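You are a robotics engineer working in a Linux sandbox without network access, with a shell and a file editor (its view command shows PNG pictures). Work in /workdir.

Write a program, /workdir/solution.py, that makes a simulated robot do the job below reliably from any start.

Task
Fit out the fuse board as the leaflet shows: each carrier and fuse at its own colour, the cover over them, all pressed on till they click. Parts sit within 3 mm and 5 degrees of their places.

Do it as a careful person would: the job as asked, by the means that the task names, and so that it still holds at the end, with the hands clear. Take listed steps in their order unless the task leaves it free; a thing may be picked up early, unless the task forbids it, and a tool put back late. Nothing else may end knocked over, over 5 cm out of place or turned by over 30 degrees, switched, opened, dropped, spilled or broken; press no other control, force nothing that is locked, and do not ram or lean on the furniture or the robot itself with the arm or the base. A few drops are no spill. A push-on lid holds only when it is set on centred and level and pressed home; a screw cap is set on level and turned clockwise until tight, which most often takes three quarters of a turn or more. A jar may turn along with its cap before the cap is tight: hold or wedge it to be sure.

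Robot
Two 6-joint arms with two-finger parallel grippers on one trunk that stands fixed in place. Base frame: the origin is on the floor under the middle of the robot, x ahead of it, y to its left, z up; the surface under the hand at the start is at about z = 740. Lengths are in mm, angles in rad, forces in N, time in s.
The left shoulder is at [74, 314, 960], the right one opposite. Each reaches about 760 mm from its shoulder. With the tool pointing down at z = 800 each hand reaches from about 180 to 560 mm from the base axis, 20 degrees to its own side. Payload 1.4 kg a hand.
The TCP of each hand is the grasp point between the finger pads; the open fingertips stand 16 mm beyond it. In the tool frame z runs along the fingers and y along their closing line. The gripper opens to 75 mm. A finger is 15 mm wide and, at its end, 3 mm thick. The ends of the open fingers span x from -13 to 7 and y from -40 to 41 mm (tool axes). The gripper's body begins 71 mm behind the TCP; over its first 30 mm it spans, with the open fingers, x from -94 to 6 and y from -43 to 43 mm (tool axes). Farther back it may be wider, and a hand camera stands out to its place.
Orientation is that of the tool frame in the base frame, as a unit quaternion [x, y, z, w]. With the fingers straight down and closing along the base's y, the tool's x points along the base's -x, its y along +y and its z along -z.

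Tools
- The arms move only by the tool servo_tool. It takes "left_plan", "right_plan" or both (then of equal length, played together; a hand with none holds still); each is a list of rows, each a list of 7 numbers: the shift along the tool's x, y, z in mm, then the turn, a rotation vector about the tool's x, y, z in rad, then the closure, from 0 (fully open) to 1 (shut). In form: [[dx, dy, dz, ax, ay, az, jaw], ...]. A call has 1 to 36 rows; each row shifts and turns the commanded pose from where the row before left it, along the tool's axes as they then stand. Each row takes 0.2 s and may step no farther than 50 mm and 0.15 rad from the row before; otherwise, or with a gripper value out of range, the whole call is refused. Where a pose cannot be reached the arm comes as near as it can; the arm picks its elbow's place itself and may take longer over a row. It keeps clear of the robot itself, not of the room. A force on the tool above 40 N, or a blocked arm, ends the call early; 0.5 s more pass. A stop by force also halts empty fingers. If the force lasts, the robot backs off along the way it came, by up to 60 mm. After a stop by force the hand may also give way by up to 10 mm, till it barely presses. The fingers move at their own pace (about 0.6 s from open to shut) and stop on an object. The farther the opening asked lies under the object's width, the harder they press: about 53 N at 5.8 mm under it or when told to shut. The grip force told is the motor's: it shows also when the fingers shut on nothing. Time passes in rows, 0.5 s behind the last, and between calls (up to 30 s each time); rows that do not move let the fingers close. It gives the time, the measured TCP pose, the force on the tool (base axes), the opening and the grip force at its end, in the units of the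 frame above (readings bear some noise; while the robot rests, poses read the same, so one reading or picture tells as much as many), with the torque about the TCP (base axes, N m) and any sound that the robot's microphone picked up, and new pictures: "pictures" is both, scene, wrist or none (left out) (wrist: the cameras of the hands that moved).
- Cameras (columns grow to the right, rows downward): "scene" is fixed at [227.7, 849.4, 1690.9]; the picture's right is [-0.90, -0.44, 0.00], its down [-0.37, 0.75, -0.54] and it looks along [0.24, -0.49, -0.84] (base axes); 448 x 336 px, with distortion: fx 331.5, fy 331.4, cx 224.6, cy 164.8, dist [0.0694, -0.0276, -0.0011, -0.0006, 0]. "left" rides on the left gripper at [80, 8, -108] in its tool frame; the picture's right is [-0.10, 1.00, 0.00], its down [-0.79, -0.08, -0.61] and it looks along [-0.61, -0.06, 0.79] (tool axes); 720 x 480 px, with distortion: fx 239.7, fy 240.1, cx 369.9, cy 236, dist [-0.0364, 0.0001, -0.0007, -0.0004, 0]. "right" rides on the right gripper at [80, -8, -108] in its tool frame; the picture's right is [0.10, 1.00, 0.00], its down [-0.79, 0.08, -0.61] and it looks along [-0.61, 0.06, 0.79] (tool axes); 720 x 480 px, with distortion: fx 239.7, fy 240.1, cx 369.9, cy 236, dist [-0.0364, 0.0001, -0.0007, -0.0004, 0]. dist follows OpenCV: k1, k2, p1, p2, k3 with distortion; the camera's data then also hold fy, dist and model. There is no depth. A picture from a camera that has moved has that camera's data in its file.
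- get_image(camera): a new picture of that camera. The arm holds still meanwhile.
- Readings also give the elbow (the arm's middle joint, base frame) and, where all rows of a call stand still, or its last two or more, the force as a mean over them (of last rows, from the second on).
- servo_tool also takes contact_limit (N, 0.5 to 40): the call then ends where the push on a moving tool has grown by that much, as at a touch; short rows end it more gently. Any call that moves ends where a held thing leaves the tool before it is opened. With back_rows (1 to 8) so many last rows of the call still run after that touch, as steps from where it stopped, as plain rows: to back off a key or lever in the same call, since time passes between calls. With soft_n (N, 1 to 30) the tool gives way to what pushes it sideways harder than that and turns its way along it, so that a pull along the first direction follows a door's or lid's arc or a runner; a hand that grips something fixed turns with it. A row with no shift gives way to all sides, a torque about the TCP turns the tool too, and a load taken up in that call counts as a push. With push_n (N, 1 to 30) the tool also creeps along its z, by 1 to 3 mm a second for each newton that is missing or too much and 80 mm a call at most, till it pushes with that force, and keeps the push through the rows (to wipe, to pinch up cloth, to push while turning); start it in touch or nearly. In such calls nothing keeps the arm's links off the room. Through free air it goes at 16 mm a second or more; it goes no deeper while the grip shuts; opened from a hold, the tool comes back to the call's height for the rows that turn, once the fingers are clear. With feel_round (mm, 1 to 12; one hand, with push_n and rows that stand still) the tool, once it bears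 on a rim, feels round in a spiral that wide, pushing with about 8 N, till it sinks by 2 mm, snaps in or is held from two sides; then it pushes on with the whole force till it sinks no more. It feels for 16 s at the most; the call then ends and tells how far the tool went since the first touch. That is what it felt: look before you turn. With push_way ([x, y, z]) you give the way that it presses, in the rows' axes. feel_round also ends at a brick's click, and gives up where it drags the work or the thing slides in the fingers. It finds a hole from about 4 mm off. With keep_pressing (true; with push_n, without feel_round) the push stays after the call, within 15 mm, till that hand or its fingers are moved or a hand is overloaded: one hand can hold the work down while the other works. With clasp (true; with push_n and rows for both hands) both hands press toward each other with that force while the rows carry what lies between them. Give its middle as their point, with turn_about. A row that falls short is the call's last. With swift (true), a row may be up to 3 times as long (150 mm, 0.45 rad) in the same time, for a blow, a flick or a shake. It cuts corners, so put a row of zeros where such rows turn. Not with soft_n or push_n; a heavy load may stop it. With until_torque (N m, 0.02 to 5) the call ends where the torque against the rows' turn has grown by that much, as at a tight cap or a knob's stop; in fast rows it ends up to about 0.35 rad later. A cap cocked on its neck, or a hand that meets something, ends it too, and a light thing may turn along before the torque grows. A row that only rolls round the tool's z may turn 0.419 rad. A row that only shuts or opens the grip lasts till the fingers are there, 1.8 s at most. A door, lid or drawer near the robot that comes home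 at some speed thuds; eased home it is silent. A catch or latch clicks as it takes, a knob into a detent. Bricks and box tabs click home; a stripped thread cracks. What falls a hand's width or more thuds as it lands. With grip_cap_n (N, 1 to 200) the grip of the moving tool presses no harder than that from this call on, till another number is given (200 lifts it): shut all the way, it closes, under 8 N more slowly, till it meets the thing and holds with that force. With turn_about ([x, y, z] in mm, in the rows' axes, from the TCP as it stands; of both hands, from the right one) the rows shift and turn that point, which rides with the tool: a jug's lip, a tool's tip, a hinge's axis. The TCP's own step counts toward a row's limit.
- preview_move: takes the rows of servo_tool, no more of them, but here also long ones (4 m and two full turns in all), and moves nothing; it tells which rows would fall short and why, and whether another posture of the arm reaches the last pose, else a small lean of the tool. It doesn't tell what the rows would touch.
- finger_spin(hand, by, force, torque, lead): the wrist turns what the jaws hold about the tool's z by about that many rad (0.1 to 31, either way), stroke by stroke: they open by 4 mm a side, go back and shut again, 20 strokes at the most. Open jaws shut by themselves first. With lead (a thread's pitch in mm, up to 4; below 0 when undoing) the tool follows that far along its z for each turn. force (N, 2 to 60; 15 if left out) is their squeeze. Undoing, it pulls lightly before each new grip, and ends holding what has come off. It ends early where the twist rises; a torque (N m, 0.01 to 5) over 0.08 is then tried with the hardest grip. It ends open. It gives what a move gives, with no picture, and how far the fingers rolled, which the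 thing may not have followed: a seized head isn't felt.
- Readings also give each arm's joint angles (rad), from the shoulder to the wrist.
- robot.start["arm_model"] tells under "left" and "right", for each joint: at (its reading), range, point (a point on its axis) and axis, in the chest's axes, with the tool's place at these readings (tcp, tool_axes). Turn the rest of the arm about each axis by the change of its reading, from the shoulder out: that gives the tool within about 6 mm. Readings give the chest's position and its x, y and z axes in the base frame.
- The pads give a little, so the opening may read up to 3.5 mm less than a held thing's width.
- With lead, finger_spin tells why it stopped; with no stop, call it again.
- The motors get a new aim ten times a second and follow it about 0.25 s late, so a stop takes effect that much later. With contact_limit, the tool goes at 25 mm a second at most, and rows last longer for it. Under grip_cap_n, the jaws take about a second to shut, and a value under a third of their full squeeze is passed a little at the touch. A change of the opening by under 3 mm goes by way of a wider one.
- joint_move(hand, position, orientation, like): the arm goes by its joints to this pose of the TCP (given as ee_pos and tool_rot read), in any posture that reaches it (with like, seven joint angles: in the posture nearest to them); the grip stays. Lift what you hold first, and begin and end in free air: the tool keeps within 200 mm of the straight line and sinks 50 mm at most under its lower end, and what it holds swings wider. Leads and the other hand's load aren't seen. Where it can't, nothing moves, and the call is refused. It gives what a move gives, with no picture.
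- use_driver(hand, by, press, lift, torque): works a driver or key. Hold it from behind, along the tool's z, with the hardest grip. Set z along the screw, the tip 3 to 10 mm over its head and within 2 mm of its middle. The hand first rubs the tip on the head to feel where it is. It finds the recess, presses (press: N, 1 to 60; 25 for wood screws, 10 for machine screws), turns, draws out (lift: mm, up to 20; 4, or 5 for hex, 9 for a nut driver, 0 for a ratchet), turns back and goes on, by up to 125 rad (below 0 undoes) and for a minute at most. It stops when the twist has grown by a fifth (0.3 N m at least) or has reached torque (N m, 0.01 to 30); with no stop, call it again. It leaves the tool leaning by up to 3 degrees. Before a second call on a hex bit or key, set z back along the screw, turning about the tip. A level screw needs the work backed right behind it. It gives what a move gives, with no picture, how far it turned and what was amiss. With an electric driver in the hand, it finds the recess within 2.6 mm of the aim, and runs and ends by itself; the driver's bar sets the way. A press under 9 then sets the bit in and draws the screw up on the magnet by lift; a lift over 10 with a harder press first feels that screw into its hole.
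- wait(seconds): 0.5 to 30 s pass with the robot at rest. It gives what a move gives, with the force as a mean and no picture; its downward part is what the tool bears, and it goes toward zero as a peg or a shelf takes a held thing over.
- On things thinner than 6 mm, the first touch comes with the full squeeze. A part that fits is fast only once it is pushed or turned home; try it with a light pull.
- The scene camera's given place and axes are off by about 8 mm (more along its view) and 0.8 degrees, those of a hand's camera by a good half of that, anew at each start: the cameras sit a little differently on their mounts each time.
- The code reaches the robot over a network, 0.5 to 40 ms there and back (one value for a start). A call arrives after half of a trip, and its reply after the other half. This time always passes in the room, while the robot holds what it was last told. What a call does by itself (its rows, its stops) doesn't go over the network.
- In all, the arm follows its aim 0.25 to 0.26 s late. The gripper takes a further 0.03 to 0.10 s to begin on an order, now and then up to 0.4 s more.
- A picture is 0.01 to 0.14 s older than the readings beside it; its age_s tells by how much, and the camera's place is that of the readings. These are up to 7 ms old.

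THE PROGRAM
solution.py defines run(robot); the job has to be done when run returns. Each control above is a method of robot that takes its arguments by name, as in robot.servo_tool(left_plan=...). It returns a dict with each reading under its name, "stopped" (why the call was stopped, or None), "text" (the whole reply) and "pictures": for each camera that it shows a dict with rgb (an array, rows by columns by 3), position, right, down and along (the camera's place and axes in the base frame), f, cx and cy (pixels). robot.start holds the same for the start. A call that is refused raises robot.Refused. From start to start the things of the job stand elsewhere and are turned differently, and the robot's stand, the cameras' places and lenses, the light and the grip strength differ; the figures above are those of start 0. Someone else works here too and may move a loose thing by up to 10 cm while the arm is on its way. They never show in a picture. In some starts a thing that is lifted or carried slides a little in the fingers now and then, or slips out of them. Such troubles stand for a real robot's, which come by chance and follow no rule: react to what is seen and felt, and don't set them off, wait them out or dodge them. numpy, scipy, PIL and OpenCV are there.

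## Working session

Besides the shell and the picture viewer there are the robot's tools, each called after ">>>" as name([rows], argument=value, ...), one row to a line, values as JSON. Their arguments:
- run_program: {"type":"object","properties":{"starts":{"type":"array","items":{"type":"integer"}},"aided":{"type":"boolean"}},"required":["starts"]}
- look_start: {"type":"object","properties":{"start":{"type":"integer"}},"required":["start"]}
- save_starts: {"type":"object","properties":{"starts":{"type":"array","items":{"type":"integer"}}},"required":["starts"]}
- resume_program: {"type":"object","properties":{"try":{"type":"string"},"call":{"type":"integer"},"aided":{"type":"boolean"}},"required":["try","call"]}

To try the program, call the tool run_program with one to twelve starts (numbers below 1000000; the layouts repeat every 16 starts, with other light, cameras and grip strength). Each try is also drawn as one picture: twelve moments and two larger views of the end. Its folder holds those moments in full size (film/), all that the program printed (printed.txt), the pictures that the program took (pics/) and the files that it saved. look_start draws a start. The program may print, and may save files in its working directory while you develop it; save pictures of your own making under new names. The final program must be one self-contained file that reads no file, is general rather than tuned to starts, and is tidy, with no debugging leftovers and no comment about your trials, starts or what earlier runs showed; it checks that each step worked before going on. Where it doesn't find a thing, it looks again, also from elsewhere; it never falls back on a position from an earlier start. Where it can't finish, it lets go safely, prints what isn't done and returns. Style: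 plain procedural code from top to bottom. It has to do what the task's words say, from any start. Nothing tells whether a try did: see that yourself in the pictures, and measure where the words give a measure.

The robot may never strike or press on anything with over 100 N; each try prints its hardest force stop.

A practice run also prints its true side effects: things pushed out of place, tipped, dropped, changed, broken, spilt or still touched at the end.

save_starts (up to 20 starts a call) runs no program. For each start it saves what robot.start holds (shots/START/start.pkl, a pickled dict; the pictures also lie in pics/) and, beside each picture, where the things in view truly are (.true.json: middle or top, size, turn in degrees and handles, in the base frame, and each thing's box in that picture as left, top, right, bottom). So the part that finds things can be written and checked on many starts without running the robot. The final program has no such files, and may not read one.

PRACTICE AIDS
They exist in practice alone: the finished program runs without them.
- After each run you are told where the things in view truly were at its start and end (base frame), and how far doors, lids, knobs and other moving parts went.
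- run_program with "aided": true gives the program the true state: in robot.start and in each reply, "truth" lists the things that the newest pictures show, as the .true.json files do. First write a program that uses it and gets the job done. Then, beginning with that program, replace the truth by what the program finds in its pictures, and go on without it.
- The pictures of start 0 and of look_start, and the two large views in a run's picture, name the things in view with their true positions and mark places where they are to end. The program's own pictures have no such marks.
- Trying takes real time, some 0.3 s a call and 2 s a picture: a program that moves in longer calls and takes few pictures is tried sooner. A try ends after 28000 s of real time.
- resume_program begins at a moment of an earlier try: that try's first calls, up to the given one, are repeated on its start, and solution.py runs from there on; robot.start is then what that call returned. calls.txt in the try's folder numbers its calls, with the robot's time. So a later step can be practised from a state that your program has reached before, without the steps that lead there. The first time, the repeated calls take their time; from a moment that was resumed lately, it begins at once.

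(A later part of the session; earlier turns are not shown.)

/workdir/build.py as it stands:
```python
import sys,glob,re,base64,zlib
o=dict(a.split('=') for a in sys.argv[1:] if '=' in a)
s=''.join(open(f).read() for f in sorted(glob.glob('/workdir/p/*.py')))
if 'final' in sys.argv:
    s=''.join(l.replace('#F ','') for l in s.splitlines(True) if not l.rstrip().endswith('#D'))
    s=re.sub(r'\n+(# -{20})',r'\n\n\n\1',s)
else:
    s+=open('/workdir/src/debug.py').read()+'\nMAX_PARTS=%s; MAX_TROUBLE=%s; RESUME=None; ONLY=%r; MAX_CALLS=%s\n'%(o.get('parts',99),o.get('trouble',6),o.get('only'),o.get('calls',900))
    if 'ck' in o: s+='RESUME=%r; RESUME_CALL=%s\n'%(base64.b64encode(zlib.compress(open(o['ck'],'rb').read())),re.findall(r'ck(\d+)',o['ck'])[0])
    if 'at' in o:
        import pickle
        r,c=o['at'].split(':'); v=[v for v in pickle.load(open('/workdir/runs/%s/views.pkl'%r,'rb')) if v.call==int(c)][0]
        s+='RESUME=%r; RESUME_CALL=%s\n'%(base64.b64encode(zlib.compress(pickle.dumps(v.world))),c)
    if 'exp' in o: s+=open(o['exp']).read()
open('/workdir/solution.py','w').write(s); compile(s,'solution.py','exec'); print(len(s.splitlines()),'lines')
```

```bash
cd /workdir && cat p/11*.py p/12*.py
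```

```text
# ---------------------------------------------------------------- handling the parts

# Heights above its seat at which a part is lined up on its way down, and at which it first touches.
STAGES = {"carrier": (40, 21, 14), "fuse": (34, 14, 5.7), "cover": (72, 44, 27, 19)}
FOOT = {"carrier": -21, "fuse": 0, "cover": -30}
# Where to try next, along and across the pads, when a part will not go in where it is seen to fit.
SEARCH = {"carrier": [(0, 0), (1.6, 0), (-1.6, 0), (3.2, 0), (-3.2, 0), (0, 1.5), (0, -1.5)],
          "fuse": [(0, 0), (1.6, 0), (-1.6, 0), (3.2, 0), (-3.2, 0)],
          "cover": [(0, 0), (1.2, 0), (-1.2, 0), (0, 1.2), (0, -1.2)]}


def lowering(arm, depth):
    """The turn of the shoulder alone that lowers the fingers so far."""
    return np.eye(6)[1] * depth / -jacobian(arm, arm.q, apply(tool_at(arm, arm.q), [PAD])[0])[2, 1]


def hovering(arm, T, height):
    """The pose from which the shoulder alone lowers the tool to T."""
    return tool_at(arm, reachable(arm, T) - lowering(arm, height))


def touch_down(arm, T):
    """Lower the hand by the shoulder alone, softly, till it rests on something at about the height of T."""
    step = lowering(arm, apply(tool_at(arm, arm.q) - T, [PAD])[0, 2] + 7)
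    play(arm, [arm.q + lead(arm, arm.q, step) + share * step for share in (0, 0.25, 0.5, 0.75, 1, 1)])


def holding(arm):
    return arm.load is not None and arm.gap > arm.width - 4


def set_gap(arm, gap):
    play(arm, [arm.aim] * 5, gap=gap)


def rise(arm, height):
    """Draw the hand straight up and out, or along the shoulder's arc where that is out of reach."""
    goal = backed(tool_at(arm, arm.q), height)
    if slack(joints_for(arm, goal)) > -0.02:
        return glide(arm, goal, 5)
    return follow(arm, eased_path(arm, np.array([arm.q, arm.q - np.eye(6)[1] * height / 500])))


def texture(view):
    """The fine changes of colour in a picture, whatever the light."""
    tone = np.diff(np.log(view.rgb + 30), axis=2)
    return cv2.GaussianBlur(tone, (0, 0), 0.8) - cv2.GaussianBlur(tone, (0, 0), 3)


def skin(view, part, T):
    """Points on those faces of a part that the view shows and that do not mirror their surroundings."""
    if part.kind == "fuse":
        return apply(T, grid((-19, 19), (-2.5, 2.6), 6.3, 0.5).reshape(-1, 3))
    cube = np.random.default_rng(0).normal(size=(1500, 3))
    cube /= abs(cube).max(1, keepdims=True)
    boxes = part_boxes(part, T)
    points = np.vstack([apply(middle, cube[:int(25 * half.sum())] * (half + 0.01)) for middle, half in boxes])
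    return points[in_sight(view, points, boxes)]


def fit_grip(arm, view):
    """Find by its outline how far along the load the fingers have closed, and keep the picture."""
    part = arm.load
    along = np.r_[unit(np.cross(tool_at(arm, arm.q)[2, :3], Y)), 0, 0, 0]
    axes = np.kron(np.eye(2), arm.grip[:3, :3])
    spread = axes.T @ (doubt((0.05, 0.5, 0.05), (0.003, 0.001, 0.006)) + 3 * np.outer(along, along)) @ axes
    if part.kind == "cover":
        spread += doubt(1, (0.003, 0.003, 0.02))
    fit = fit_part(view, part, tool_at(arm, arm.q) @ arm.grip, spread, 4)
    dbg('   grip share %.2f'%fit.share,'change',as_vector(inverse(tool_at(arm, arm.q)@arm.grip)@fit.pose)*DEG)  #D
    arm.grip_view = view
    if fit.share > 0.3:
        arm.grip = inverse(tool_at(arm, arm.q)) @ fit.pose
    return fit.share


def follow_cover(arm, view):
    """Follow by its outline how the cover swings and turns on its knob."""
    tool = tool_at(arm, arm.q)
    axes = np.kron(np.eye(2), arm.grip[:3, :3])
    swing = np.r_[np.cross(Y, arm.grip[:3, 3] - PAD), Y] @ axes
    loose = np.outer(swing, swing) * 0.03 ** 2 + doubt(0, (0, 0, 0.02)) + axes.T @ doubt((1, 0.2, 1), 0.002) @ axes
    kept = best = fit_part(view, arm.load, tool @ arm.grip, doubt(0.02, 0.0005), 1)
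    for swung, turned in itertools.product((0, -0.06, 0.06, -0.13, 0.13), (0, -0.05, 0.05)):
        if best.share < 0.9:
            start = tool @ pose(PAD, Y * swung) @ pose(-PAD) @ arm.grip @ pose(turn=Z * turned)
            best = max(best, fit_part(view, arm.load, start, loose, 4), key=lambda fit: fit.share)
    if best.share > kept.share + 0.06:
        dbg('   SWING %.2f %.2f'%(kept.share,best.share),as_vector(inverse(tool@arm.grip)@best.pose)*DEG)  #D
        arm.grip = inverse(tool) @ best.pose


def check_grip(arm, view):
    """Follow a load that slides down or turns between the fingers, by comparing it with the kept picture."""
    if not holding(arm):
        raise Trouble("it slipped out of the fingers")
    if arm.load.kind == "cover":
        return follow_cover(arm, view)
    kept, tool = arm.grip_view, tool_at(arm, arm.grip_view.q)
    slides = grid((-2, 13), (-4, 4.1), 0, 0.5).reshape(-1, 3)
    steady, down = length(slides).argmin(), unit(tool_at(arm, arm.q)[2, :3] * [-1, 0, -1])
    moves = pose(PAD + slides[:, :1] * down, slides[:, 1:2] * Y / 20) @ pose(-PAD)
    pixels = project(kept, apply(tool @ moves @ inverse(tool), skin(kept, arm.load, tool @ arm.grip)))
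    now, before = sample(texture(view), pixels), sample(texture(kept), pixels[steady])
    matches = unit((now - now.mean(1, keepdims=True)).reshape(len(moves), -1)) @ unit((before - before.mean(0)).ravel())
    best = (matches - 0.13 * slides.any(1)).argmax()
    if best!=steady or matches[best]<.55: dbg('   SLIDE',slides[best][:2]*[1,57.3/20],'%.2f %.2f'%(matches[steady],matches[best]))  #D
    if matches[best] < 0.55:
        # The light has changed too much for a comparison, so the outline decides.
        stayed, slid = (fit_part(view, arm.load, tool_at(arm, arm.q) @ move @ arm.grip, doubt(0.3, 0.003), 2).share
                        for move in moves[[steady, best]])
        dbg('   outline %.2f %.2f'%(stayed,slid))  #D
        if max(stayed, slid, matches[best]) < 0.33:
            raise Trouble("it has shifted between the fingers")
        arm.grip, arm.grip_view = moves[best if slid > stayed + 0.1 else steady] @ arm.grip, view
    elif best != steady:
        arm.grip, arm.grip_view = moves[best] @ arm.grip, view


def hover_over(world, part, step):
    """Bring the hand over a part and look at it from both sides. False if the grasp then proves out of reach."""
    arm, height = step.arm, part.pose[2, 3]
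    over = np.clip(joints_for(arm, backed(part.pose @ step.grasp, LIFT, step.gap == 0)), LOWEST, HIGHEST)
    swings = np.outer(np.linspace(0, 45, 7), np.eye(6)[0]) / length((part.pose - arm.base)[:2, 3])
    views = []
    for side in (1, -1):
        free = room(tool_at(arm, over + side * swings), np.r_[HAND, finger_balls(step.gap)], obstacles(world))
        aside = side * swings[np.cumprod(free[1:] > min(free[0] - 2, 12)).sum()]
        travel(world, arm, over + aside, step.gap, direct=bool(views))
        views.append(look(arm))
    if not triangulate(part, views):
        raise Trouble("it is no longer where it was")
    if slack(joints_for(arm, part.pose @ step.grasp)) < -0.015:
        dbg('   REPLAN')  #D
        part.pose[2, 3] = height
        return False
    travel(world, arm, over, direct=True)
    return True


def line_up(part, step):
    """Lower the hand to just over its grasp, checking by eye till it is there."""
    arm = step.arm
    above = inverse(part.pose) @ backed(part.pose @ step.grasp, 22 if part.kind == "cover" else 15, step.gap == 0)
    glide(arm, part.pose @ above)
    for reach, scope in ((5, 7), (4, 0), (4, 0)):
        if track(look(arm), part, reach, scope) < 0.05:
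            raise Trouble("it is no longer where it was")
        if settle(arm, part.pose @ above, PAD, 1.5, rounds=1):
            break
        settle(arm, part.pose @ above, PAD, 1.0)


def pick_up(part, step):
    """Grasp a part and lift it."""
    arm, goal, square = step.arm, part.pose @ step.grasp, step.kind != "pinch"
    if part.kind == "fuse":
        glide(arm, hovering(arm, goal, 4), 4)
        touch_down(arm, goal)
        dbg('   touched at %.1f'%(apply(tool_at(arm, arm.q) - goal, [PAD])[0, 2]))  #D
        goal = raised(goal, apply(tool_at(arm, arm.q) - goal, [PAD])[0, 2])
    else:
        glide(arm, goal, 4)
        settle(arm, goal, PAD, 1.3, height=0.9, rounds=4)
    miss = as_vector(inverse(goal) @ tool_at(arm, arm.q))
    note('at grasp %s'%(miss*DEG),arm)  #D
    set_gap(arm, 0)
    note('shut',arm)  #D
    if arm.gap < 5 or square and not -4 < arm.gap - step.width < 2.5:
        raise Trouble("the fingers did not close on it squarely")
    arm.load, arm.width, arm.grip = part, arm.gap, inverse(step.hold @ pose(miss[:3] * [1, 0, 1], miss[3:] * Y))
    share = fit_grip(arm, look(arm))
    rise(arm, LIFT)
    if square:
        view = look(arm)
        check_grip(arm, view)
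        if share < 0.6 and max(share, fit_grip(arm, view)) < 0.3:
            raise Trouble("it sits askew between the fingers")


def drag_nearer(part, step):
    """Press the shut fingertips on top of a part and draw it toward the shoulder."""
    arm, goal = step.arm, part.pose @ step.grasp
    glide(arm, hovering(arm, goal, 5))
    touch_down(arm, goal)
    glide(arm, pose(80 * unit((arm.base - goal)[:3, 3] * [1, 1, 0])) @ tool_at(arm, arm.q), 5, press=3)
    rise(arm, LIFT)


def let_go(arm):
    """Open the fingers and take the hand up and away."""
    if arm.load:
        arm.load.pose, arm.load = tool_at(arm, arm.q) @ arm.grip, None
    play(arm, [arm.q] * 2)
    T0=tool_at(arm,arm.q); tell=[true_tilt(arm,T0)]  #D
    for gap in (arm.gap + 4, opening_for(arm.gap)):
        set_gap(arm, gap)
        tell.append(true_tilt(arm,T0))  #D
    rise(arm, LIFT)
    dbg('   letgo',*tell,true_tilt(arm,T0))  #D


def set_down(world, arm, spot):
    """Stand the load on the table: feel for its height, and straighten the load before letting go."""
    goal = spot @ inverse(arm.grip)
    travel(world, arm, reachable(arm, raised(goal, LIFT)))
    glide(arm, hovering(arm, goal, 7))
    touch_down(arm, goal)
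    dbg('   down',apply(tool_at(arm, arm.q) - goal, [PAD])[0],as_vector(inverse(spot)@tool_at(arm, arm.q)@arm.grip)[3:]*57.3)  #D
    goal[:3, 3] += apply(tool_at(arm, arm.q) - goal, [foot(arm)])[0]
    if arm.load.kind == "carrier" and spot[2, 2] > 0.99:
        glide(arm, raised(goal, 0.5))
        settle(arm, goal, foot(arm), 1.0, span=100, height=1, rounds=4)
        push(arm, foot(arm), 1.5)
    dbg('   straight',apply(tool_at(arm, arm.q) - goal, [foot(arm)])[0],as_vector(inverse(spot)@tool_at(arm, arm.q)@arm.grip)[3:]*57.3)  #D
    let_go(arm)


def reachable(arm, T):
    q = joints_for(arm, T)
    if slack(q) < -0.03:
        raise Trouble("a pose is out of reach")
    return q


def sight_board(world, arm):
    """Where the board is for the hand, from a picture that also shows the load."""
    view = look(arm)
    check_grip(arm, view)
    boxes = seated_boxes(world) + part_boxes(arm.load, tool_at(arm, arm.q) @ arm.grip)[arm.load.kind == "cover":]
    fits = []
    for shift in sorted(grid((-10, 11), (-10, 11), 0, 5).reshape(-1, 3), key=length):
        if all(fit.share < 0.9 - 0.02 * length(shift) for fit in fits):
            fits.append(fit_board(view, pose(shift) @ world.board, doubt(4, 0.012), (10, 6, 4, 3, 2),
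                                  [(T, half + 1) for T, half in boxes]))
    fit = max(fits, key=lambda fit: fit.share - 0.03 * (fit is not fits[0]))
    if fit.hits < 30 or fit.share < 0.55:
        raise Trouble("the board is no longer where it was")
    compare(world,arm,view,fit)  #D
    return fit.pose


def land(world, arm, landing):
    """Bring the load to just over a pose on the board, checking by eye till it is there, and lower it."""
    span = max(arm.load.half[0], 35)
    for _ in range(5):
        goal = sight_board(world, arm) @ landing @ inverse(arm.grip)
        if settle(arm, hovering(arm, goal, 5), foot(arm), 0.9, span, rounds=1):
            break
        settle(arm, hovering(arm, goal, 5), foot(arm), 0.7, span, rounds=5)
    touch_down(arm, goal)


def foot(arm):
    """The middle of the load's underside, in the tool's frame."""
    return apply(arm.grip, [FOOT[arm.load.kind] * Z])[0]


def offset_from(world, arm, place):
    """How far the load's foot is seen to be from where it is at a pose on the board."""
    wanted = sight_board(world, arm) @ place @ inverse(arm.grip)
    return (apply(tool_at(arm, arm.q), [foot(arm)]) - apply(wanted, [foot(arm)]))[0]


def press_home(world, arm, seat):
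    """Press the load till it clicks. If a carrier is nearly home but does not, take hold of it higher up."""
    clicks = arm.clicks
    for attempt in range(2):
        for force in (19, 27):
            if arm.clicks == clicks:
                raised_side = np.clip(slopes(arm) * 500, -20, 20) * [1, 0.4] * (arm.load.kind == "carrier")
                push(arm, foot(arm) + arm.grip[:3, :2] @ raised_side, force)
        if arm.clicks > clicks or attempt or arm.load.kind != "carrier" or offset_from(world, arm, seat)[2] > 4:
            return
        held = tool_at(arm, arm.q) @ arm.grip
        set_gap(arm, arm.width + 7)
        settle(arm, raised(held @ inverse(arm.grip), 2), PAD, 1.0, height=1, rounds=3)
        set_gap(arm, 0)
        arm.grip[::2, 3] = (inverse(tool_at(arm, arm.q)) @ held)[::2, 3]
        fit_grip(arm, look(arm))


def depth_error(arm, sunk):
    """How much nearer to the camera a load is than was thought, if it seems to have sunk so far into what it rests on."""
    sight = unit(arm.mount[:3, 3] - arm.grip[:3, 3])
    steepness = tool_at(arm, arm.q)[2, :3] @ sight
    return sight * np.clip(sunk * steepness / (steepness ** 2 + 0.03), -10, 10) * (arm.load.kind != "cover")


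def learn_from_miss(arm, sunk):
    """Correct the grip after a landing that failed. False if there is nothing to learn."""
    if arm.load.kind == "fuse" and abs(slopes(arm)[0]) > 0.03:
        # The raised end has come down on the carrier's end stop.
        error = arm.grip[:3, 0] * 1.3 * np.sign(slopes(arm)[0])
    else:
        error = depth_error(arm, sunk) * (0.7 < abs(sunk) < 10)
    dbg('   learn',error)  #D
    arm.grip[:3, 3] += error
    return error.any()


def slopes(arm):
    """How steeply the load rises along and across."""
    return (tool_at(arm, arm.q) @ arm.grip)[2, :2]


def try_seat(world, arm, seat, shift):
    """Land the load so far beside its seat, and press it on if it has gone in.

    Gives how much lower than foreseen it came to rest, and whether it landed where it was meant to.
    """
    part, clicks = arm.load, arm.clicks
    landing = pose(shift + Z * STAGES[part.kind][-1]) @ seat
    land(world, arm, landing)
    if part.kind != "fuse":
        push(arm, foot(arm), 7)
    if arm.clicks > clicks:
        return 0, True
    miss = offset_from(world, arm, landing)
    sunk, centred = -miss[2], length((miss + tool_at(arm, arm.q)[:3, :3] @ depth_error(arm, -miss[2]))[:2]) < 1.1
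    dbg('landed',miss,'centred'*bool(centred),shift,slopes(arm)*57.3)  #D
    if part.kind == "carrier":
        entered = sunk > 3.5
        if not entered:
            push(arm, foot(arm), 17)
            entered = arm.clicks == clicks and offset_from(world, arm, landing)[2] < miss[2] - 1.8
    elif part.kind == "fuse":
        entered = sunk > 3.5 or centred and abs(sunk) < 1.8
    else:
        entered = sunk - abs(slopes(arm)) @ part.half[:2] > 2 or centred and abs(sunk) < 1.8
    if entered:
        press_home(world, arm, seat)
    return sunk * (not entered), centred


def seat_load(world, arm, seat):
    """Line the load up over its seat and press it on till it clicks, seeking about where it will not go in."""
    part, clicks = arm.load, arm.clicks
    first, *stages, touch = STAGES[part.kind]
    STATE.seat=seat  #D
    travel(world, arm, reachable(arm, raised(world.board @ seat @ inverse(arm.grip), first)))
    across = unit((seat @ inverse(arm.grip))[:3, 1] * [1, 1, 0])
    shifts = itertools.cycle(SEARCH[part.kind] @ np.array([np.cross(across, Z), across]))
    shift = next(shifts)
    for _ in range(8):
        for height in stages:
            glide(arm, raised(sight_board(world, arm) @ seat @ inverse(arm.grip), height), 4)
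        sunk, centred = try_seat(world, arm, seat, shift)
        if arm.clicks > clicks:
            dbg('seated')  #D
            part.seated = True
            let_go(arm)
            return move_board(world, world.board)
        if not learn_from_miss(arm, sunk) and centred:
            shift = next(shifts)
        stages = stages[-1:]
        rise(arm, seat[2, 3] + touch + 14 - (tool_at(arm, arm.q) @ arm.grip)[2, 3])
    raise Trouble("it did not click home")


# ---------------------------------------------------------------- the job

def put_aside(world, arm):
    """Set the load down on the easiest free spot of the table, as nearly upright as the hand can hold it."""
    held = tool_at(arm, arm.q) @ arm.grip
    slants = np.outer(np.linspace(0, 1, 5), as_vector(inverse(levelled(held, 0)) @ held)[3:])[:, None]
    drops = np.array([0, 12, 30]).reshape(-1, 1, 1)
    spots, costs = free_spots(world, arm.load, arm.load.rests[:1])
    spots = raised(spots @ pose(turn=slants), drops)
    costs = costs + drops / 3 + 4 * length(slants) + length(spots[..., :3, 3] - held[:3, 3]) / 500
    costs += abs(length(spots[..., :2, 3] - arm.base[:2, 3]) - 430) / 150
    costs += strain(arm, spots @ inverse(arm.grip), obstacles(world), np.full(costs.shape, arm.width - 12))
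    dbg('   aside',costs.min().round(1),np.unravel_index(costs.argmin(),costs.shape)[:2]*np.ones(2),spots.reshape(-1, 4, 4)[costs.argmin(),:3,3])  #D
    set_down(world, arm, spots.reshape(-1, 4, 4)[costs.argmin()])


def clear_hands(world):
    """After trouble: bring both hands up and empty."""
    for arm in world.arms:
        if holding(arm):
            rise(arm, max(STAGES[arm.load.kind][0] + 10, LIFT))
            put_aside(world, arm)
        elif not arm.parked:
            let_go(arm)


def reach_for(world, part, planner):
    """Plan what to do with a part and line the hand up for it."""
    inspect(world, part)
    for _ in range(3):
        step = planner(world, part)
        show_step(world,part,step)  #D
        if hover_over(world, part, step):
            line_up(part, step)
            return step
    raise Trouble("it is out of reach")


def bring_to_seat(world, part):
    """Bring one part to its seat, looking afresh whenever something goes wrong."""
    misses = 0
    for _ in range(10):
        try:
            if world.troubled:
                clear_hands(world)
                survey(world)
            world.troubled = False
            checkpoint(world,part)  #D
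            misses += 1
            step = reach_for(world, part, plan_step if misses % 3 else plan_pinch)
            if step.kind == "drag":
                drag_nearer(part, step)
            else:
                pick_up(part, step)
            misses = 0
            if step.kind == "seat":
                seat_load(world, step.arm, step.target)
            elif step.kind == "relay":
                set_down(world, step.arm, step.target)
            elif step.kind == "pinch":
                put_aside(world, step.arm)
        except Trouble as trouble:
            print(f"{part.name}: {trouble}; looking again")
            on_trouble(world,part,trouble)  #D
            world.troubled = True
        if part.seated:
            return


def fit_out(world, kind):
    """Seat all parts of one kind, the farthest seats first; one that will not go on is tried again after the rest."""
    parts = sorted((part for part in world.parts if part.kind == kind),
                   key=lambda part: -min(length((world.board @ part.seat - arm.base)[:3, 3]) for arm in world.arms))
    parts=only(parts)  #D
    for part in parts * 3:
        if not part.seated:
            bring_to_seat(world, part)
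    if not all(part.seated for part in parts):
        raise Trouble(f"a {kind} could not be seated")


def run(robot):
    world = SimpleNamespace(arms=[new_arm(robot, "left", 1), new_arm(robot, "right", -1)], board=None, leaflet=[], holders=[],
                            parts=[*map(new_carrier, range(4)), *map(new_fuse, range(4)), new_cover()],
                            surveys=0, troubled=False)
    try:
        world=restore(world,robot)  #D
        if world.board is None:  #D
            get_bearings(world)  #D
        #F get_bearings(world)
        for kind in ("carrier", "fuse", "cover"):
            fit_out(world, kind)
    except (Trouble, robot.Refused) as trouble:
        print(f"Giving up: {trouble}. Not seated:", ", ".join(part.name for part in world.parts if not part.seated))
    for _ in range(3):
        try:
            clear_hands(world)
            for arm in world.arms:
                park(world, arm)
            return
        except (Trouble, robot.Refused) as trouble:
            print(f"While taking the hands away: {trouble}")
```

```bash
cd /workdir && cat src/debug.py brief.py lay.py; python3 lay.py
```

```text
import builtins,pickle,base64,time,copy,traceback,zlib
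np.set_printoptions(suppress=True,precision=1,linewidth=220)
LOG=open('dev.txt','w'); DEG=np.array([1,1,1,57.3,57.3,57.3]); STATE=SimpleNamespace(calls=0,pics=0,views=[],world=None,t0=time.time(),done=0)
def dbg(*a): builtins.print('%d/%d'%(STATE.calls,STATE.pics),*a,file=LOG,flush=True)
def note(tag,arm):
    r=arm.reply; dbg(tag,'pad',apply(tool_at(arm,arm.q),[PAD])[0],'F',r[arm.name+'_wrist_force'],'gap',arm.gap,r['stopped'] or '',r.get('heard') or '',[l[:230] for l in r['text'].split('\n') if not l.startswith(('left_','right_','left joints','right joints','chest','time_s','heard'))] or '')
def tname(p): return 'clear fuse cover' if p.kind=='cover' else p.colour+(' fuse carrier' if p.kind=='carrier' else ' fuse')
def compare(world,arm,view,fit):
    seat=STATE.seat; p=arm.load; S=fit.pose@levelled(seat,seat[2,3]); P=tool_at(arm,arm.q)@arm.grip
    e=np.r_[(inverse(S)@P)[:3,3],as_vector(inverse(fit.pose@seat)@P)[3:]]*DEG; t={t['name']:t for t in arm.reply.get('truth',[])}; s=''
    if tname(p) in t and 'slate fuse board' in t:
        b=t['slate fuse board']; B=pose([*b['centre'][:2],740],Z*np.radians(b['yaw']))@pose(Y*9.5)@levelled(seat,seat[2,3]); x=t[tname(p)]
        s='true %s yaw %.0f tilt %s'%(apply(inverse(B),[x['centre']])[0]-13*Z*(p.kind=='cover'),(x['yaw']-b['yaw']+90)%180-90,x['tilt'])
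    dbg('  off seat',e,s,'board %d %.2f'%(fit.hits,fit.share),fit.pose[:3,3]-world.board[:3,3])
def true_tilt(arm,T0):
    t=[t for t in arm.reply.get('truth',[]) if 'fuse carrier' in t['name'] and length(np.array(t['centre'])-740*Z-T0[:3,3])<60]
    return '%s/%d'%(t[0]['tilt'],t[0]['centre'][2]-740) if t else '-'
def show_step(world,p,st):
    V=st.grasp@inverse(st.hold); v=as_vector(V if V[0,0]>0 else V@HALF_TURNS[1])[3:]
    dbg('==',p.name,as_vector(p.pose)[:3],'tilt %.0f'%np.degrees(np.arccos(p.pose[2,2])),'score',sorted([round(float(f.score),2) for f in search_part.fits])[::-1][:1],st.arm.name,'lean %.0f width %.0f x %.0f cost %.1f'%(np.degrees(np.arcsin(-st.hold[2,0])),st.width,apply(st.hold,[PAD])[0,0],new_step.info[0]),v if length(v)>.01 else '','seat roll %.0f'%np.degrees(np.arccos(st.target[2,2])) if st.kind=='seat' else st.target[:3,3] if st.kind=='relay' else st.kind.upper(),new_step.info[1],'TUMBLED'*p.tumbled,'Q',np.round(joints_for(st.arm,p.pose@st.grasp),2).tolist())
def on_trouble(world,p,t):
    dbg('!!',p.name,t,[a.reply['stopped'] for a in world.arms]); STATE.troubles=getattr(STATE,'troubles',0)+1
    if STATE.troubles>MAX_TROUBLE: raise KeyboardInterrupt
def plain(world):
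    w=copy.copy(world); w.parts=[SimpleNamespace(pose=p.pose,seated=p.seated,tumbled=p.tumbled) for p in world.parts]
    w.holders=[SimpleNamespace(pose=h.pose,half=h.half) for h in world.holders]
    w.arms=[SimpleNamespace(**{**vars(a),'robot':None,'reply':None,'grip_view':getattr(getattr(a,'grip_view',None),'pic',None),'load':None if a.load is None else [p is a.load for p in world.parts].index(True)}) for a in world.arms]
    return copy.deepcopy(w)
def revive(w,robot=None):
    parts=[*map(new_carrier,range(4)),*map(new_fuse,range(4)),new_cover()]
    for p,s in zip(parts,w.parts): vars(p).update(vars(s))
    w.parts=parts
    for a in w.arms:
        a.adrift=False; a.robot=robot; a.load=None if a.load is None else parts[a.load]
        if robot: a.reply=robot.start
    return w
def checkpoint(world,part):
    pickle.dump(plain(world),open('ck%d.pkl'%STATE.calls,'wb')); dbg('#### checkpoint',part.name,'real %.0f cpu %.0f'%(time.time()-STATE.t0,time.process_time()))
    if sum(p.seated for p in world.parts)-STATE.done>=MAX_PARTS or STATE.calls>MAX_CALLS: raise KeyboardInterrupt
def only(parts): return [p for p in parts if not ONLY or p.colour[0]+p.kind[:2] in ONLY.split(',') or p.kind in ONLY.split(',')]
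def restore(world,robot):
    if RESUME: world=revive(pickle.loads(zlib.decompress(base64.b64decode(RESUME))),robot); STATE.calls=RESUME_CALL
    STATE.world=world; STATE.done=sum(p.seated for p in world.parts); world.troubled=False
    for a in world.arms:
        if a.load: a.grip_view=new_view(a,robot.start['pictures'][a.name])
    return world
_new_view=new_view
def new_view(arm,picture):
    v=_new_view(arm,picture); x=SimpleNamespace(**{**vars(v),'rgb':None,'arm':arm.name}); x.pic=v.pic=STATE.pics; x.call=STATE.calls
    x.where=[f.name for f in traceback.extract_stack()][-3]; x.truth=arm.reply.get('truth'); x.world=plain(STATE.world); STATE.views.append(x); return v
class Counted:
    def __init__(s,r): s.r=r; s.start=r.start; s.Refused=r.Refused
    def __getattr__(s,n):
        def f(**kw):
            r=getattr(s.r,n)(**kw); STATE.calls+=1; STATE.pics+=bool(r.get('pictures'))
            if r.get('stopped') or r.get('heard'): dbg('   >>',n,(r.get('stopped') or '')[:150],r.get('heard') or '')
            return r
        return f
_run=run
def run(robot):
    try: _run(Counted(robot))
    except KeyboardInterrupt: pass
    except Exception: dbg(traceback.format_exc()[-900:]); builtins.print(traceback.format_exc()[-150:])
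    finally: pickle.dump(STATE.views,open('views.pkl','wb')); dbg('end real %.0f cpu %.0f'%(time.time()-STATE.t0,time.process_time()))
import sys,re,glob
for d in sys.argv[1:]:
  for f in sorted(glob.glob('runs/%s/dev.txt'%d)):
    out='--- '+f.split('/')[1]; true=''
    for l in open(f):
        w=l.split()
        if len(w)<2: continue
        if w[1]=='==':
            m=re.search(r'(left|right) lean (\S+) width (\S+) x (\S+) cost (\S+)',l)
            out+='\n%s %s %s%s w%s%s%s%s:'%(w[0],w[2][0]+w[3][:2] if w[2]!='cover' else 'cover',m[1][0].upper(),m[2],m[3],'' if 'seat roll' in l else ' PINCH' if 'PINCH' in l else ' DRAG' if 'DRAG' in l else ' relay',' TUMB'*('TUMB' in l),' T'+re.search(r'tilt (\S+)',l)[1] if int(re.search(r'tilt (\S+)',l)[1])>8 else '')
        elif w[1]=='off':
            m=re.search(r'true \[(.*?)\]',l); true=m[1].split() if m else ''
        elif w[1]=='landed':
            v=re.search(r'\[(.*?)\]',l)[1].split(); out+=' L%s'%v[2]+('(%s)'%','.join(true) if true and not(float(v[2])<-3.5 and float(true[2])<11) else '')
        elif w[1] in('push','press'): out+=' '+({'17':'q','19':'p'}.get(w[2],'P'))
        elif w[1]=='>>': out+=' <'+(' '.join(w[3:]).replace('stopped in row','').split(';')[0][-28:])+'>'
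        elif w[1]=='!!': out+=' !!%s %s'%(w[0],re.search(r'(it|the|a|no) .*? \[',l)[0][:-2].replace(' is no longer where it was',' lost')[:24])
        elif w[1]=='SLIDE' and '[0. 0.]' not in l: out+=' S'+re.search(r'\[(.*?)\]',l)[1].split()[0]
        elif w[1]=='letgo' and out.split('\n')[-1].split()[1][1:]=='ca' and 'snap' not in out[-12:]: out+=' lg '+' '.join(w[2:])
        elif w[1]=='REGAIN': out+=' RG'
        elif w[1]=='grip' and float(w[3])<.55: out+=' g'+w[3]
        elif w[1] in('end','ADRIFT','short') or 'Error' in l: out+=' '+' '.join(w[1:] if w[1]!='short' else w[1:2])[:80]
    print(out.replace(' <snap> p',' *').replace(' <snap> P',' *P').replace(' <snap> q',' *q').replace(' w26','').replace(' w14','').replace(' w28','').replace('.,',',').replace('.)',')').replace('.3)',')'))
import glob,json,numpy as np
for k in range(16):
    T={}
    for f in glob.glob('shots/%d/**/*.true.json'%k,recursive=True):
        j=json.load(open(f))
        for x in (j if isinstance(j,list) else j.get('things',j)): T[x['name']]=x
    s=''
    for n in ['slate fuse board']+[c+' fuse carrier' for c in('green','yellow','red','blue')]+[c+' fuse' for c in('green','yellow','red','blue')]+['clear fuse cover']:
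        x=T.get(n)
        if x is None: s+=' -'; continue
        c=x['centre']; s+=' %s(%d,%d,%d|%d%s)'%(n[0]+n.split()[-1][0],c[0],c[1],c[2]-740,x['yaw'],' T%d'%x['tilt'] if x['tilt']>3 else '')
    print(k,s)
0  sb(442,283,18|15) gc(414,485,29|-101) yc(340,657,21|56) rc(451,423,29|-92) bc(496,540,29|-96) gf(354,-16,17|-85 T5) yf(532,-21,7|67) rf(342,131,7|-51) bf(359,-64,17|-85 T5) cc(604,-140,43|-22)
1  sb(511,257,18|26) gc(481,576,29|-77) yc(635,566,21|-117) rc(562,438,21|80) bc(468,634,29|-77) gf(347,30,7|-86) yf(407,-113,7|95) rf(368,81,7|51) bf(472,1,17|-95 T5) cc(618,14,43|-79)
2  sb(560,151,18|-89) gc(594,446,29|-95) yc(465,458,21|127) rc(554,376,29|-140) bc(599,506,29|-95) gf(515,-105,17|-90 T5) yf(427,-253,7|-93) rf(428,87,7|42) bf(421,-191,7|-81) cc(643,-210,43|-101)
3  sb(651,199,18|106) gc(454,439,29|-104) yc(748,580,21|105) rc(440,380,29|-104) bc(666,383,21|70) gf(449,14,7|-170) yf(425,-143,7|-16) rf(444,100,7|-78) bf(515,-103,17|-90 T5) cc(685,-175,43|28)
4  sb(505,171,18|-2) gc(598,352,29|-105) yc(400,480,21|126) rc(436,293,21|42) bc(614,410,29|-105) gf(370,-125,7|125) yf(503,-183,17|-76 T5) rf(347,39,7|14) bf(492,-137,17|-76 T5) cc(640,-73,43|-93)
5  sb(552,182,18|-42) gc(513,481,29|-78) yc(442,642,13|132 T90) rc(571,352,21|-104) bc(501,540,29|-78) gf(429,-100,7|179) yf(382,-246,7|-47) rf(464,4,7|94) bf(501,-161,17|-97 T5) cc(692,-147,43|145)
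6  sb(560,96,18|88) gc(394,404,29|-113) yc(432,607,21|142) rc(370,349,29|-113) bc(417,459,29|-113) gf(426,-107,17|-86 T5) yf(490,-281,7|61) rf(325,-1,7|-31) bf(346,-240,7|166) cc(653,-175,43|33)
7  sb(513,183,18|-66) gc(572,447,29|-126) yc(570,673,21|83) rc(537,399,29|-126) bc(608,495,29|-126) gf(465,-55,17|-90 T5) yf(492,-240,7|169) rf(358,49,7|112) bf(465,-103,17|-90 T5) cc(651,-110,43|-6)
8  sb(477,240,18|-116) gc(377,486,29|-97) yc(516,558,21|-76) rc(370,426,29|-97) bc(385,545,29|-97) gf(365,-5,17|-90 T5) yf(262,-114,7|53) rf(270,145,7|-102) bf(275,61,7|45) cc(510,-34,43|-72)
9  sb(391,194,18|46) gc(493,464,29|-107) yc(445,599,13|-176 T90) rc(476,406,29|-107) bc(510,521,29|-107) gf(258,-54,7|-79) yf(268,-223,7|98) rf(240,2,7|175) bf(267,-157,7|-149) cc(467,-133,43|-90)
10  sb(516,269,18|-6) gc(430,493,21|2) yc(644,755,21|63) rc(499,474,21|86) bc(637,533,29|-70) gf(437,72,7|119) yf(504,-124,7|130) rf(436,128,7|-57) bf(420,-52,7|102) cc(673,51,43|80)
11  sb(499,252,18|-95) gc(489,518,29|-112) yc(576,674,13|-113 T90) rc(466,463,29|-112) bc(511,574,29|-112) gf(554,-7,7|-132) yf(371,-77,7|71) rf(360,125,7|-10) bf(400,8,7|-30) cc(725,-5,43|-98)
12  sb(519,161,18|91) gc(467,395,29|-94) yc(492,616,21|78) rc(462,336,29|-94) bc(471,455,29|-94) gf(457,-141,17|-101 T5) yf(353,-215,7|-115) rf(332,46,7|73) bf(448,-188,17|-101 T5) cc(628,-102,43|76)
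13  sb(570,157,18|-169) gc(477,407,29|-86) yc(619,630,21|159) rc(481,347,29|-86) bc(429,459,28|103 T21) gf(517,-53,17|-89 T5) yf(422,-109,7|-123) rf(432,14,7|-178) bf(517,-101,17|-89 T5) cc(662,-169,43|66)
14  sb(497,134,18|106) gc(568,426,29|-85) yc(505,625,21|64) rc(574,366,29|-85) bc(343,476,21|-124) gf(427,-110,17|-81 T5) yf(516,-341,7|151) rf(420,-62,17|-81 T5) bf(305,-112,7|-76) cc(574,-157,43|-71)
15  sb(434,273,18|-170) gc(410,490,29|-84) yc(509,601,21|-4) rc(512,431,21|159) bc(404,549,29|-84) gf(302,-38,17|-67 T5) yf(339,-126,17|-67 T5) rf(478,105,7|-54) bf(321,-82,17|-67 T5) cc(628,-35,43|134)
```

```bash
cd /workdir && python3 build.py trouble=8 calls=1300
```

```text
1843 lines
```

>>> run_program(starts=[135,136,140,141,142,143], aided=true)

```text
start 135: the program ran to its end; ended at 2011 s after 1018 calls; force stops 0; side effects: none; picture: runs/049_start135/film.png
truly, at the start (base frame, mm): slate fuse board middle [513.0, 183.0, 758.0], turned -66.0 degrees; green fuse carrier middle [572.0, 447.0, 769.0], turned -126.0 degrees; green fuse middle [465.0, -55.0, 757.0], turned -90.0 degrees; yellow fuse carrier middle [570.0, 673.0, 761.0], turned 83.0 degrees; yellow fuse middle [492.0, -240.0, 747.0], turned 170.0 degrees; red fuse carrier middle [537.0, 399.0, 769.0], turned -126.0 degrees; red fuse middle [358.0, 49.0, 747.0], turned 112.0 degrees; blue fuse carrier middle [608.0, 496.0, 769.0], turned -126.0 degrees; blue fuse middle [465.0, -103.0, 757.0], turned -90.0 degrees; clear fuse cover middle [651.0, -110.0, 783.0], turned -6.0 degrees; fuse holder middle [465.0, -80.0, 747.0], turned -90.0 degrees; carrier holder middle [590.0, 471.0, 751.0], turned -126.0 degrees
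truly, at the end (base frame, mm): slate fuse board middle [510.0, 183.0, 758.0], turned -67.0 degrees; green fuse carrier middle [487.0, 261.0, 784.0], turned -67.0 degrees; green fuse middle [486.0, 261.0, 804.0], turned -67.0 degrees; yellow fuse carrier middle [508.0, 212.0, 784.0], turned 113.0 degrees; yellow fuse middle [508.0, 212.0, 804.0], turned -67.0 degrees; red fuse carrier middle [529.0, 162.0, 784.0], turned -67.0 degrees; red fuse middle [528.0, 162.0, 804.0], turned 113.0 degrees; blue fuse carrier middle [550.0, 112.0, 784.0], turned 113.0 degrees; blue fuse middle [549.0, 112.0, 804.0], turned 113.0 degrees; clear fuse cover middle [519.0, 187.0, 802.0], turned -67.0 degrees
yellow carrier: it is no longer where it was; looking again
yellow carrier: the fingers did not close on it squarely; looking again
cover: it slipped out of the fingers; looking again

start 136: the program ran to its end; ended at 1291 s after 617 calls; force stops 0; side effects: none; picture: runs/049_start136/film.png
truly, at the start (base frame, mm): slate fuse board middle [477.0, 240.0, 758.0], turned -116.0 degrees; green fuse carrier middle [377.0, 486.0, 769.0], turned -97.0 degrees; green fuse middle [365.0, -5.0, 757.0], turned -90.0 degrees; yellow fuse carrier middle [515.0, 559.0, 761.0], turned -76.0 degrees; yellow fuse middle [262.0, -114.0, 747.0], turned 53.0 degrees; red fuse carrier middle [370.0, 426.0, 769.0], turned -97.0 degrees; red fuse middle [270.0, 145.0, 747.0], turned -102.0 degrees; blue fuse carrier middle [385.0, 545.0, 769.0], turned -97.0 degrees; blue fuse middle [275.0, 61.0, 747.0], turned 45.0 degrees; clear fuse cover middle [510.0, -34.0, 783.0], turned -72.0 degrees; fuse holder middle [365.0, -30.0, 747.0], turned -90.0 degrees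; carrier holder middle [381.0, 516.0, 751.0], turned -97.0 degrees
truly, at the end (base frame, mm): slate fuse board middle [477.0, 240.0, 758.0], turned -116.0 degrees; green fuse carrier middle [521.0, 309.0, 784.0], turned -116.0 degrees; green fuse middle [521.0, 309.0, 805.0], turned -116.0 degrees; yellow fuse carrier middle [497.0, 260.0, 784.0], turned 64.0 degrees; yellow fuse middle [498.0, 260.0, 805.0], turned 64.0 degrees; red fuse carrier middle [474.0, 212.0, 784.0], turned -116.0 degrees; red fuse middle [474.0, 212.0, 804.0], turned -116.0 degrees; blue fuse carrier middle [450.0, 163.0, 784.0], turned -116.0 degrees; blue fuse middle [450.0, 163.0, 804.0], turned 64.0 degrees; clear fuse cover middle [486.0, 236.0, 802.0], turned -116.0 degrees; carrier holder middle [381.0, 516.0, 751.0], turned -97.0 degrees
yellow carrier: it is no longer where it was; looking again
cover: it slipped out of the fingers; looking again

start 140: the program ran to its end; ended at 1333 s after 657 calls; force stops 0; side effects: none; picture: runs/049_start140/film.png
truly, at the start (base frame, mm): slate fuse board middle [519.0, 161.0, 758.0], turned 91.0 degrees; green fuse carrier middle [467.0, 395.0, 769.0], turned -94.0 degrees; green fuse middle [457.0, -141.0, 757.0], turned -101.0 degrees; yellow fuse carrier middle [492.0, 616.0, 761.0], turned 78.0 degrees; yellow fuse middle [353.0, -215.0, 747.0], turned -115.0 degrees; red fuse carrier middle [462.0, 336.0, 769.0], turned -94.0 degrees; red fuse middle [332.0, 46.0, 747.0], turned 73.0 degrees; blue fuse carrier middle [471.0, 455.0, 769.0], turned -94.0 degrees; blue fuse middle [448.0, -188.0, 757.0], turned -101.0 degrees; clear fuse cover middle [628.0, -102.0, 783.0], turned 76.0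 degrees; carrier holder middle [469.0, 425.0, 751.0], turned -94.0 degrees; fuse holder middle [453.0, -165.0, 747.0], turned -101.0 degrees
truly, at the end (base frame, mm): slate fuse board middle [519.0, 161.0, 758.0], turned 91.0 degrees; green fuse carrier middle [511.0, 80.0, 784.0], turned -89.0 degrees; green fuse middle [512.0, 80.0, 804.0], turned 91.0 degrees; yellow fuse carrier middle [510.0, 134.0, 784.0], turned 91.0 degrees; yellow fuse middle [510.0, 134.0, 804.0], turned 91.0 degrees; red fuse carrier middle [509.0, 188.0, 784.0], turned -89.0 degrees; red fuse middle [509.0, 188.0, 804.0], turned 91.0 degrees; blue fuse carrier middle [508.0, 242.0, 784.0], turned -89.0 degrees; blue fuse middle [508.0, 242.0, 804.0], turned 91.0 degrees; clear fuse cover middle [510.0, 161.0, 802.0], turned 91.0 degrees; carrier holder middle [469.0, 425.0, 751.0], turned -94.0 degrees; fuse holder middle [453.0, -165.0, 747.0], turned -101.0 degrees
yellow fuse: it did not click home; looking again

start 141: the program ran to its end; ended at 2209 s after 1179 calls; force stops 0; side effects: fb cover is still touched; fb cover does not stay where it was left; picture: runs/049_start141/film.png
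truly, at the start (base frame, mm): slate fuse board middle [570.0, 157.0, 758.0], turned -168.0 degrees; green fuse carrier middle [477.0, 407.0, 769.0], turned -86.0 degrees; green fuse middle [517.0, -53.0, 757.0], turned -89.0 degrees; yellow fuse carrier middle [619.0, 630.0, 761.0], turned 159.0 degrees; yellow fuse middle [422.0, -109.0, 747.0], turned -123.0 degrees; red fuse carrier middle [481.0, 347.0, 769.0], turned -86.0 degrees; red fuse middle [432.0, 14.0, 747.0], turned -178.0 degrees; blue fuse carrier middle [429.0, 459.0, 768.0], turned 103.0 degrees; blue fuse middle [517.0, -101.0, 757.0], turned -89.0 degrees; clear fuse cover middle [662.0, -169.0, 783.0], turned 66.0 degrees; carrier holder middle [475.0, 437.0, 751.0], turned -86.0 degrees; fuse holder middle [517.0, -77.0, 747.0], turned -89.0 degrees
truly, at the end (base frame, mm): slate fuse board middle [570.0, 157.0, 758.0], turned -168.0 degrees; green fuse carrier middle [652.0, 164.0, 784.0], turned -168.0 degrees; green fuse middle [652.0, 163.0, 805.0], turned -169.0 degrees; yellow fuse carrier middle [599.0, 154.0, 784.0], turned 12.0 degrees; yellow fuse middle [599.0, 154.0, 804.0], turned -169.0 degrees; red fuse carrier middle [546.0, 143.0, 784.0], turned -168.0 degrees; red fuse middle [546.0, 143.0, 804.0], turned -169.0 degrees; blue fuse carrier middle [493.0, 132.0, 784.0], turned 12.0 degrees; blue fuse middle [493.0, 133.0, 804.0], turned 11.0 degrees; clear fuse cover middle [450.0, 11.0, 1408.0], turned 2.0 degrees; carrier holder middle [475.0, 437.0, 751.0], turned -86.0 degrees
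yellow carrier: the fingers did not close on it squarely; looking again
green fuse: it did not click home; looking again
cover: the board is no longer where it was; looking again
cover: a pose is out of reach; looking again
cover: a pose is out of reach; looking again
cover: a pose is out of reach; looking again
cover: a pose is out of reach; looking again
cover: a pose is out of reach; looking again
cover: a pose is out of reach; looking again

start 142: the program ran to its end; ended at 2497 s after 1356 calls; force stops 0; side effects: none; picture: runs/049_start142/film.png
truly, at the start (base frame, mm): slate fuse board middle [497.0, 134.0, 758.0], turned 106.0 degrees; green fuse carrier middle [568.0, 426.0, 769.0], turned -85.0 degrees; green fuse middle [427.0, -110.0, 757.0], turned -81.0 degrees; yellow fuse carrier middle [505.0, 625.0, 761.0], turned 64.0 degrees; yellow fuse middle [516.0, -341.0, 747.0], turned 151.0 degrees; red fuse carrier middle [574.0, 366.0, 769.0], turned -85.0 degrees; red fuse middle [420.0, -62.0, 757.0], turned -81.0 degrees; blue fuse carrier middle [343.0, 476.0, 761.0], turned -124.0 degrees; blue fuse middle [305.0, -112.0, 747.0], turned -76.0 degrees; clear fuse cover middle [574.0, -157.0, 783.0], turned -71.0 degrees; fuse holder middle [431.0, -134.0, 747.0], turned -81.0 degrees; carrier holder middle [566.0, 456.0, 751.0], turned -85.0 degrees
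truly, at the end (base frame, mm): slate fuse board middle [498.0, 134.0, 758.0], turned 106.0 degrees; green fuse carrier middle [511.0, 53.0, 784.0], turned -74.0 degrees; green fuse middle [427.0, -110.0, 757.0], turned -81.0 degrees; yellow fuse carrier middle [496.0, 105.0, 784.0], turned 106.0 degrees; yellow fuse middle [516.0, -341.0, 747.0], turned 151.0 degrees; red fuse carrier middle [480.0, 157.0, 784.0], turned -74.0 degrees; red fuse middle [420.0, -62.0, 757.0], turned -81.0 degrees; blue fuse carrier middle [466.0, 358.0, 761.0], turned 0.0 degrees; blue fuse middle [305.0, -112.0, 747.0], turned -76.0 degrees; clear fuse cover middle [574.0, -157.0, 783.0], turned -71.0 degrees; fuse holder middle [431.0, -134.0, 747.0], turned -81.0 degrees
yellow carrier: it did not click home; looking again
blue carrier: it did not click home; looking again
blue carrier: it did not click home; looking again
blue carrier: it did not click home; looking again
blue carrier: it did not click home; looking again
blue carrier: it did not click home; looking again

start 143: the program ran to its end; ended at 968 s after 488 calls; force stops 0; side effects: none; picture: runs/049_start143/film.png
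truly, at the start (base frame, mm): slate fuse board middle [434.0, 273.0, 758.0], turned -170.0 degrees; green fuse carrier middle [410.0, 490.0, 769.0], turned -84.0 degrees; green fuse middle [302.0, -38.0, 757.0], turned -67.0 degrees; yellow fuse carrier middle [509.0, 601.0, 761.0], turned -4.0 degrees; yellow fuse middle [339.0, -126.0, 757.0], turned -67.0 degrees; red fuse carrier middle [512.0, 431.0, 761.0], turned 159.0 degrees; red fuse middle [478.0, 105.0, 747.0], turned -54.0 degrees; blue fuse carrier middle [404.0, 549.0, 769.0], turned -84.0 degrees; blue fuse middle [321.0, -82.0, 757.0], turned -67.0 degrees; clear fuse cover middle [628.0, -35.0, 783.0], turned 134.0 degrees; fuse holder middle [312.0, -61.0, 747.0], turned -67.0 degrees; carrier holder middle [407.0, 520.0, 751.0], turned -84.0 degrees
truly, at the end (base frame, mm): slate fuse board middle [434.0, 273.0, 758.0], turned -170.0 degrees; green fuse carrier middle [515.0, 277.0, 784.0], turned -170.0 degrees; green fuse middle [515.0, 278.0, 804.0], turned 10.0 degrees; yellow fuse carrier middle [462.0, 268.0, 784.0], turned -170.0 degrees; yellow fuse middle [462.0, 268.0, 804.0], turned 10.0 degrees; red fuse carrier middle [409.0, 259.0, 784.0], turned 10.0 degrees; red fuse middle [409.0, 258.0, 804.0], turned -170.0 degrees; blue fuse carrier middle [356.0, 249.0, 784.0], turned -170.0 degrees; blue fuse middle [356.0, 250.0, 804.0], turned -170.0 degrees; clear fuse cover middle [435.0, 263.0, 802.0], turned -170.0 degrees; carrier holder middle [407.0, 520.0, 751.0], turned -84.0 degrees
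```

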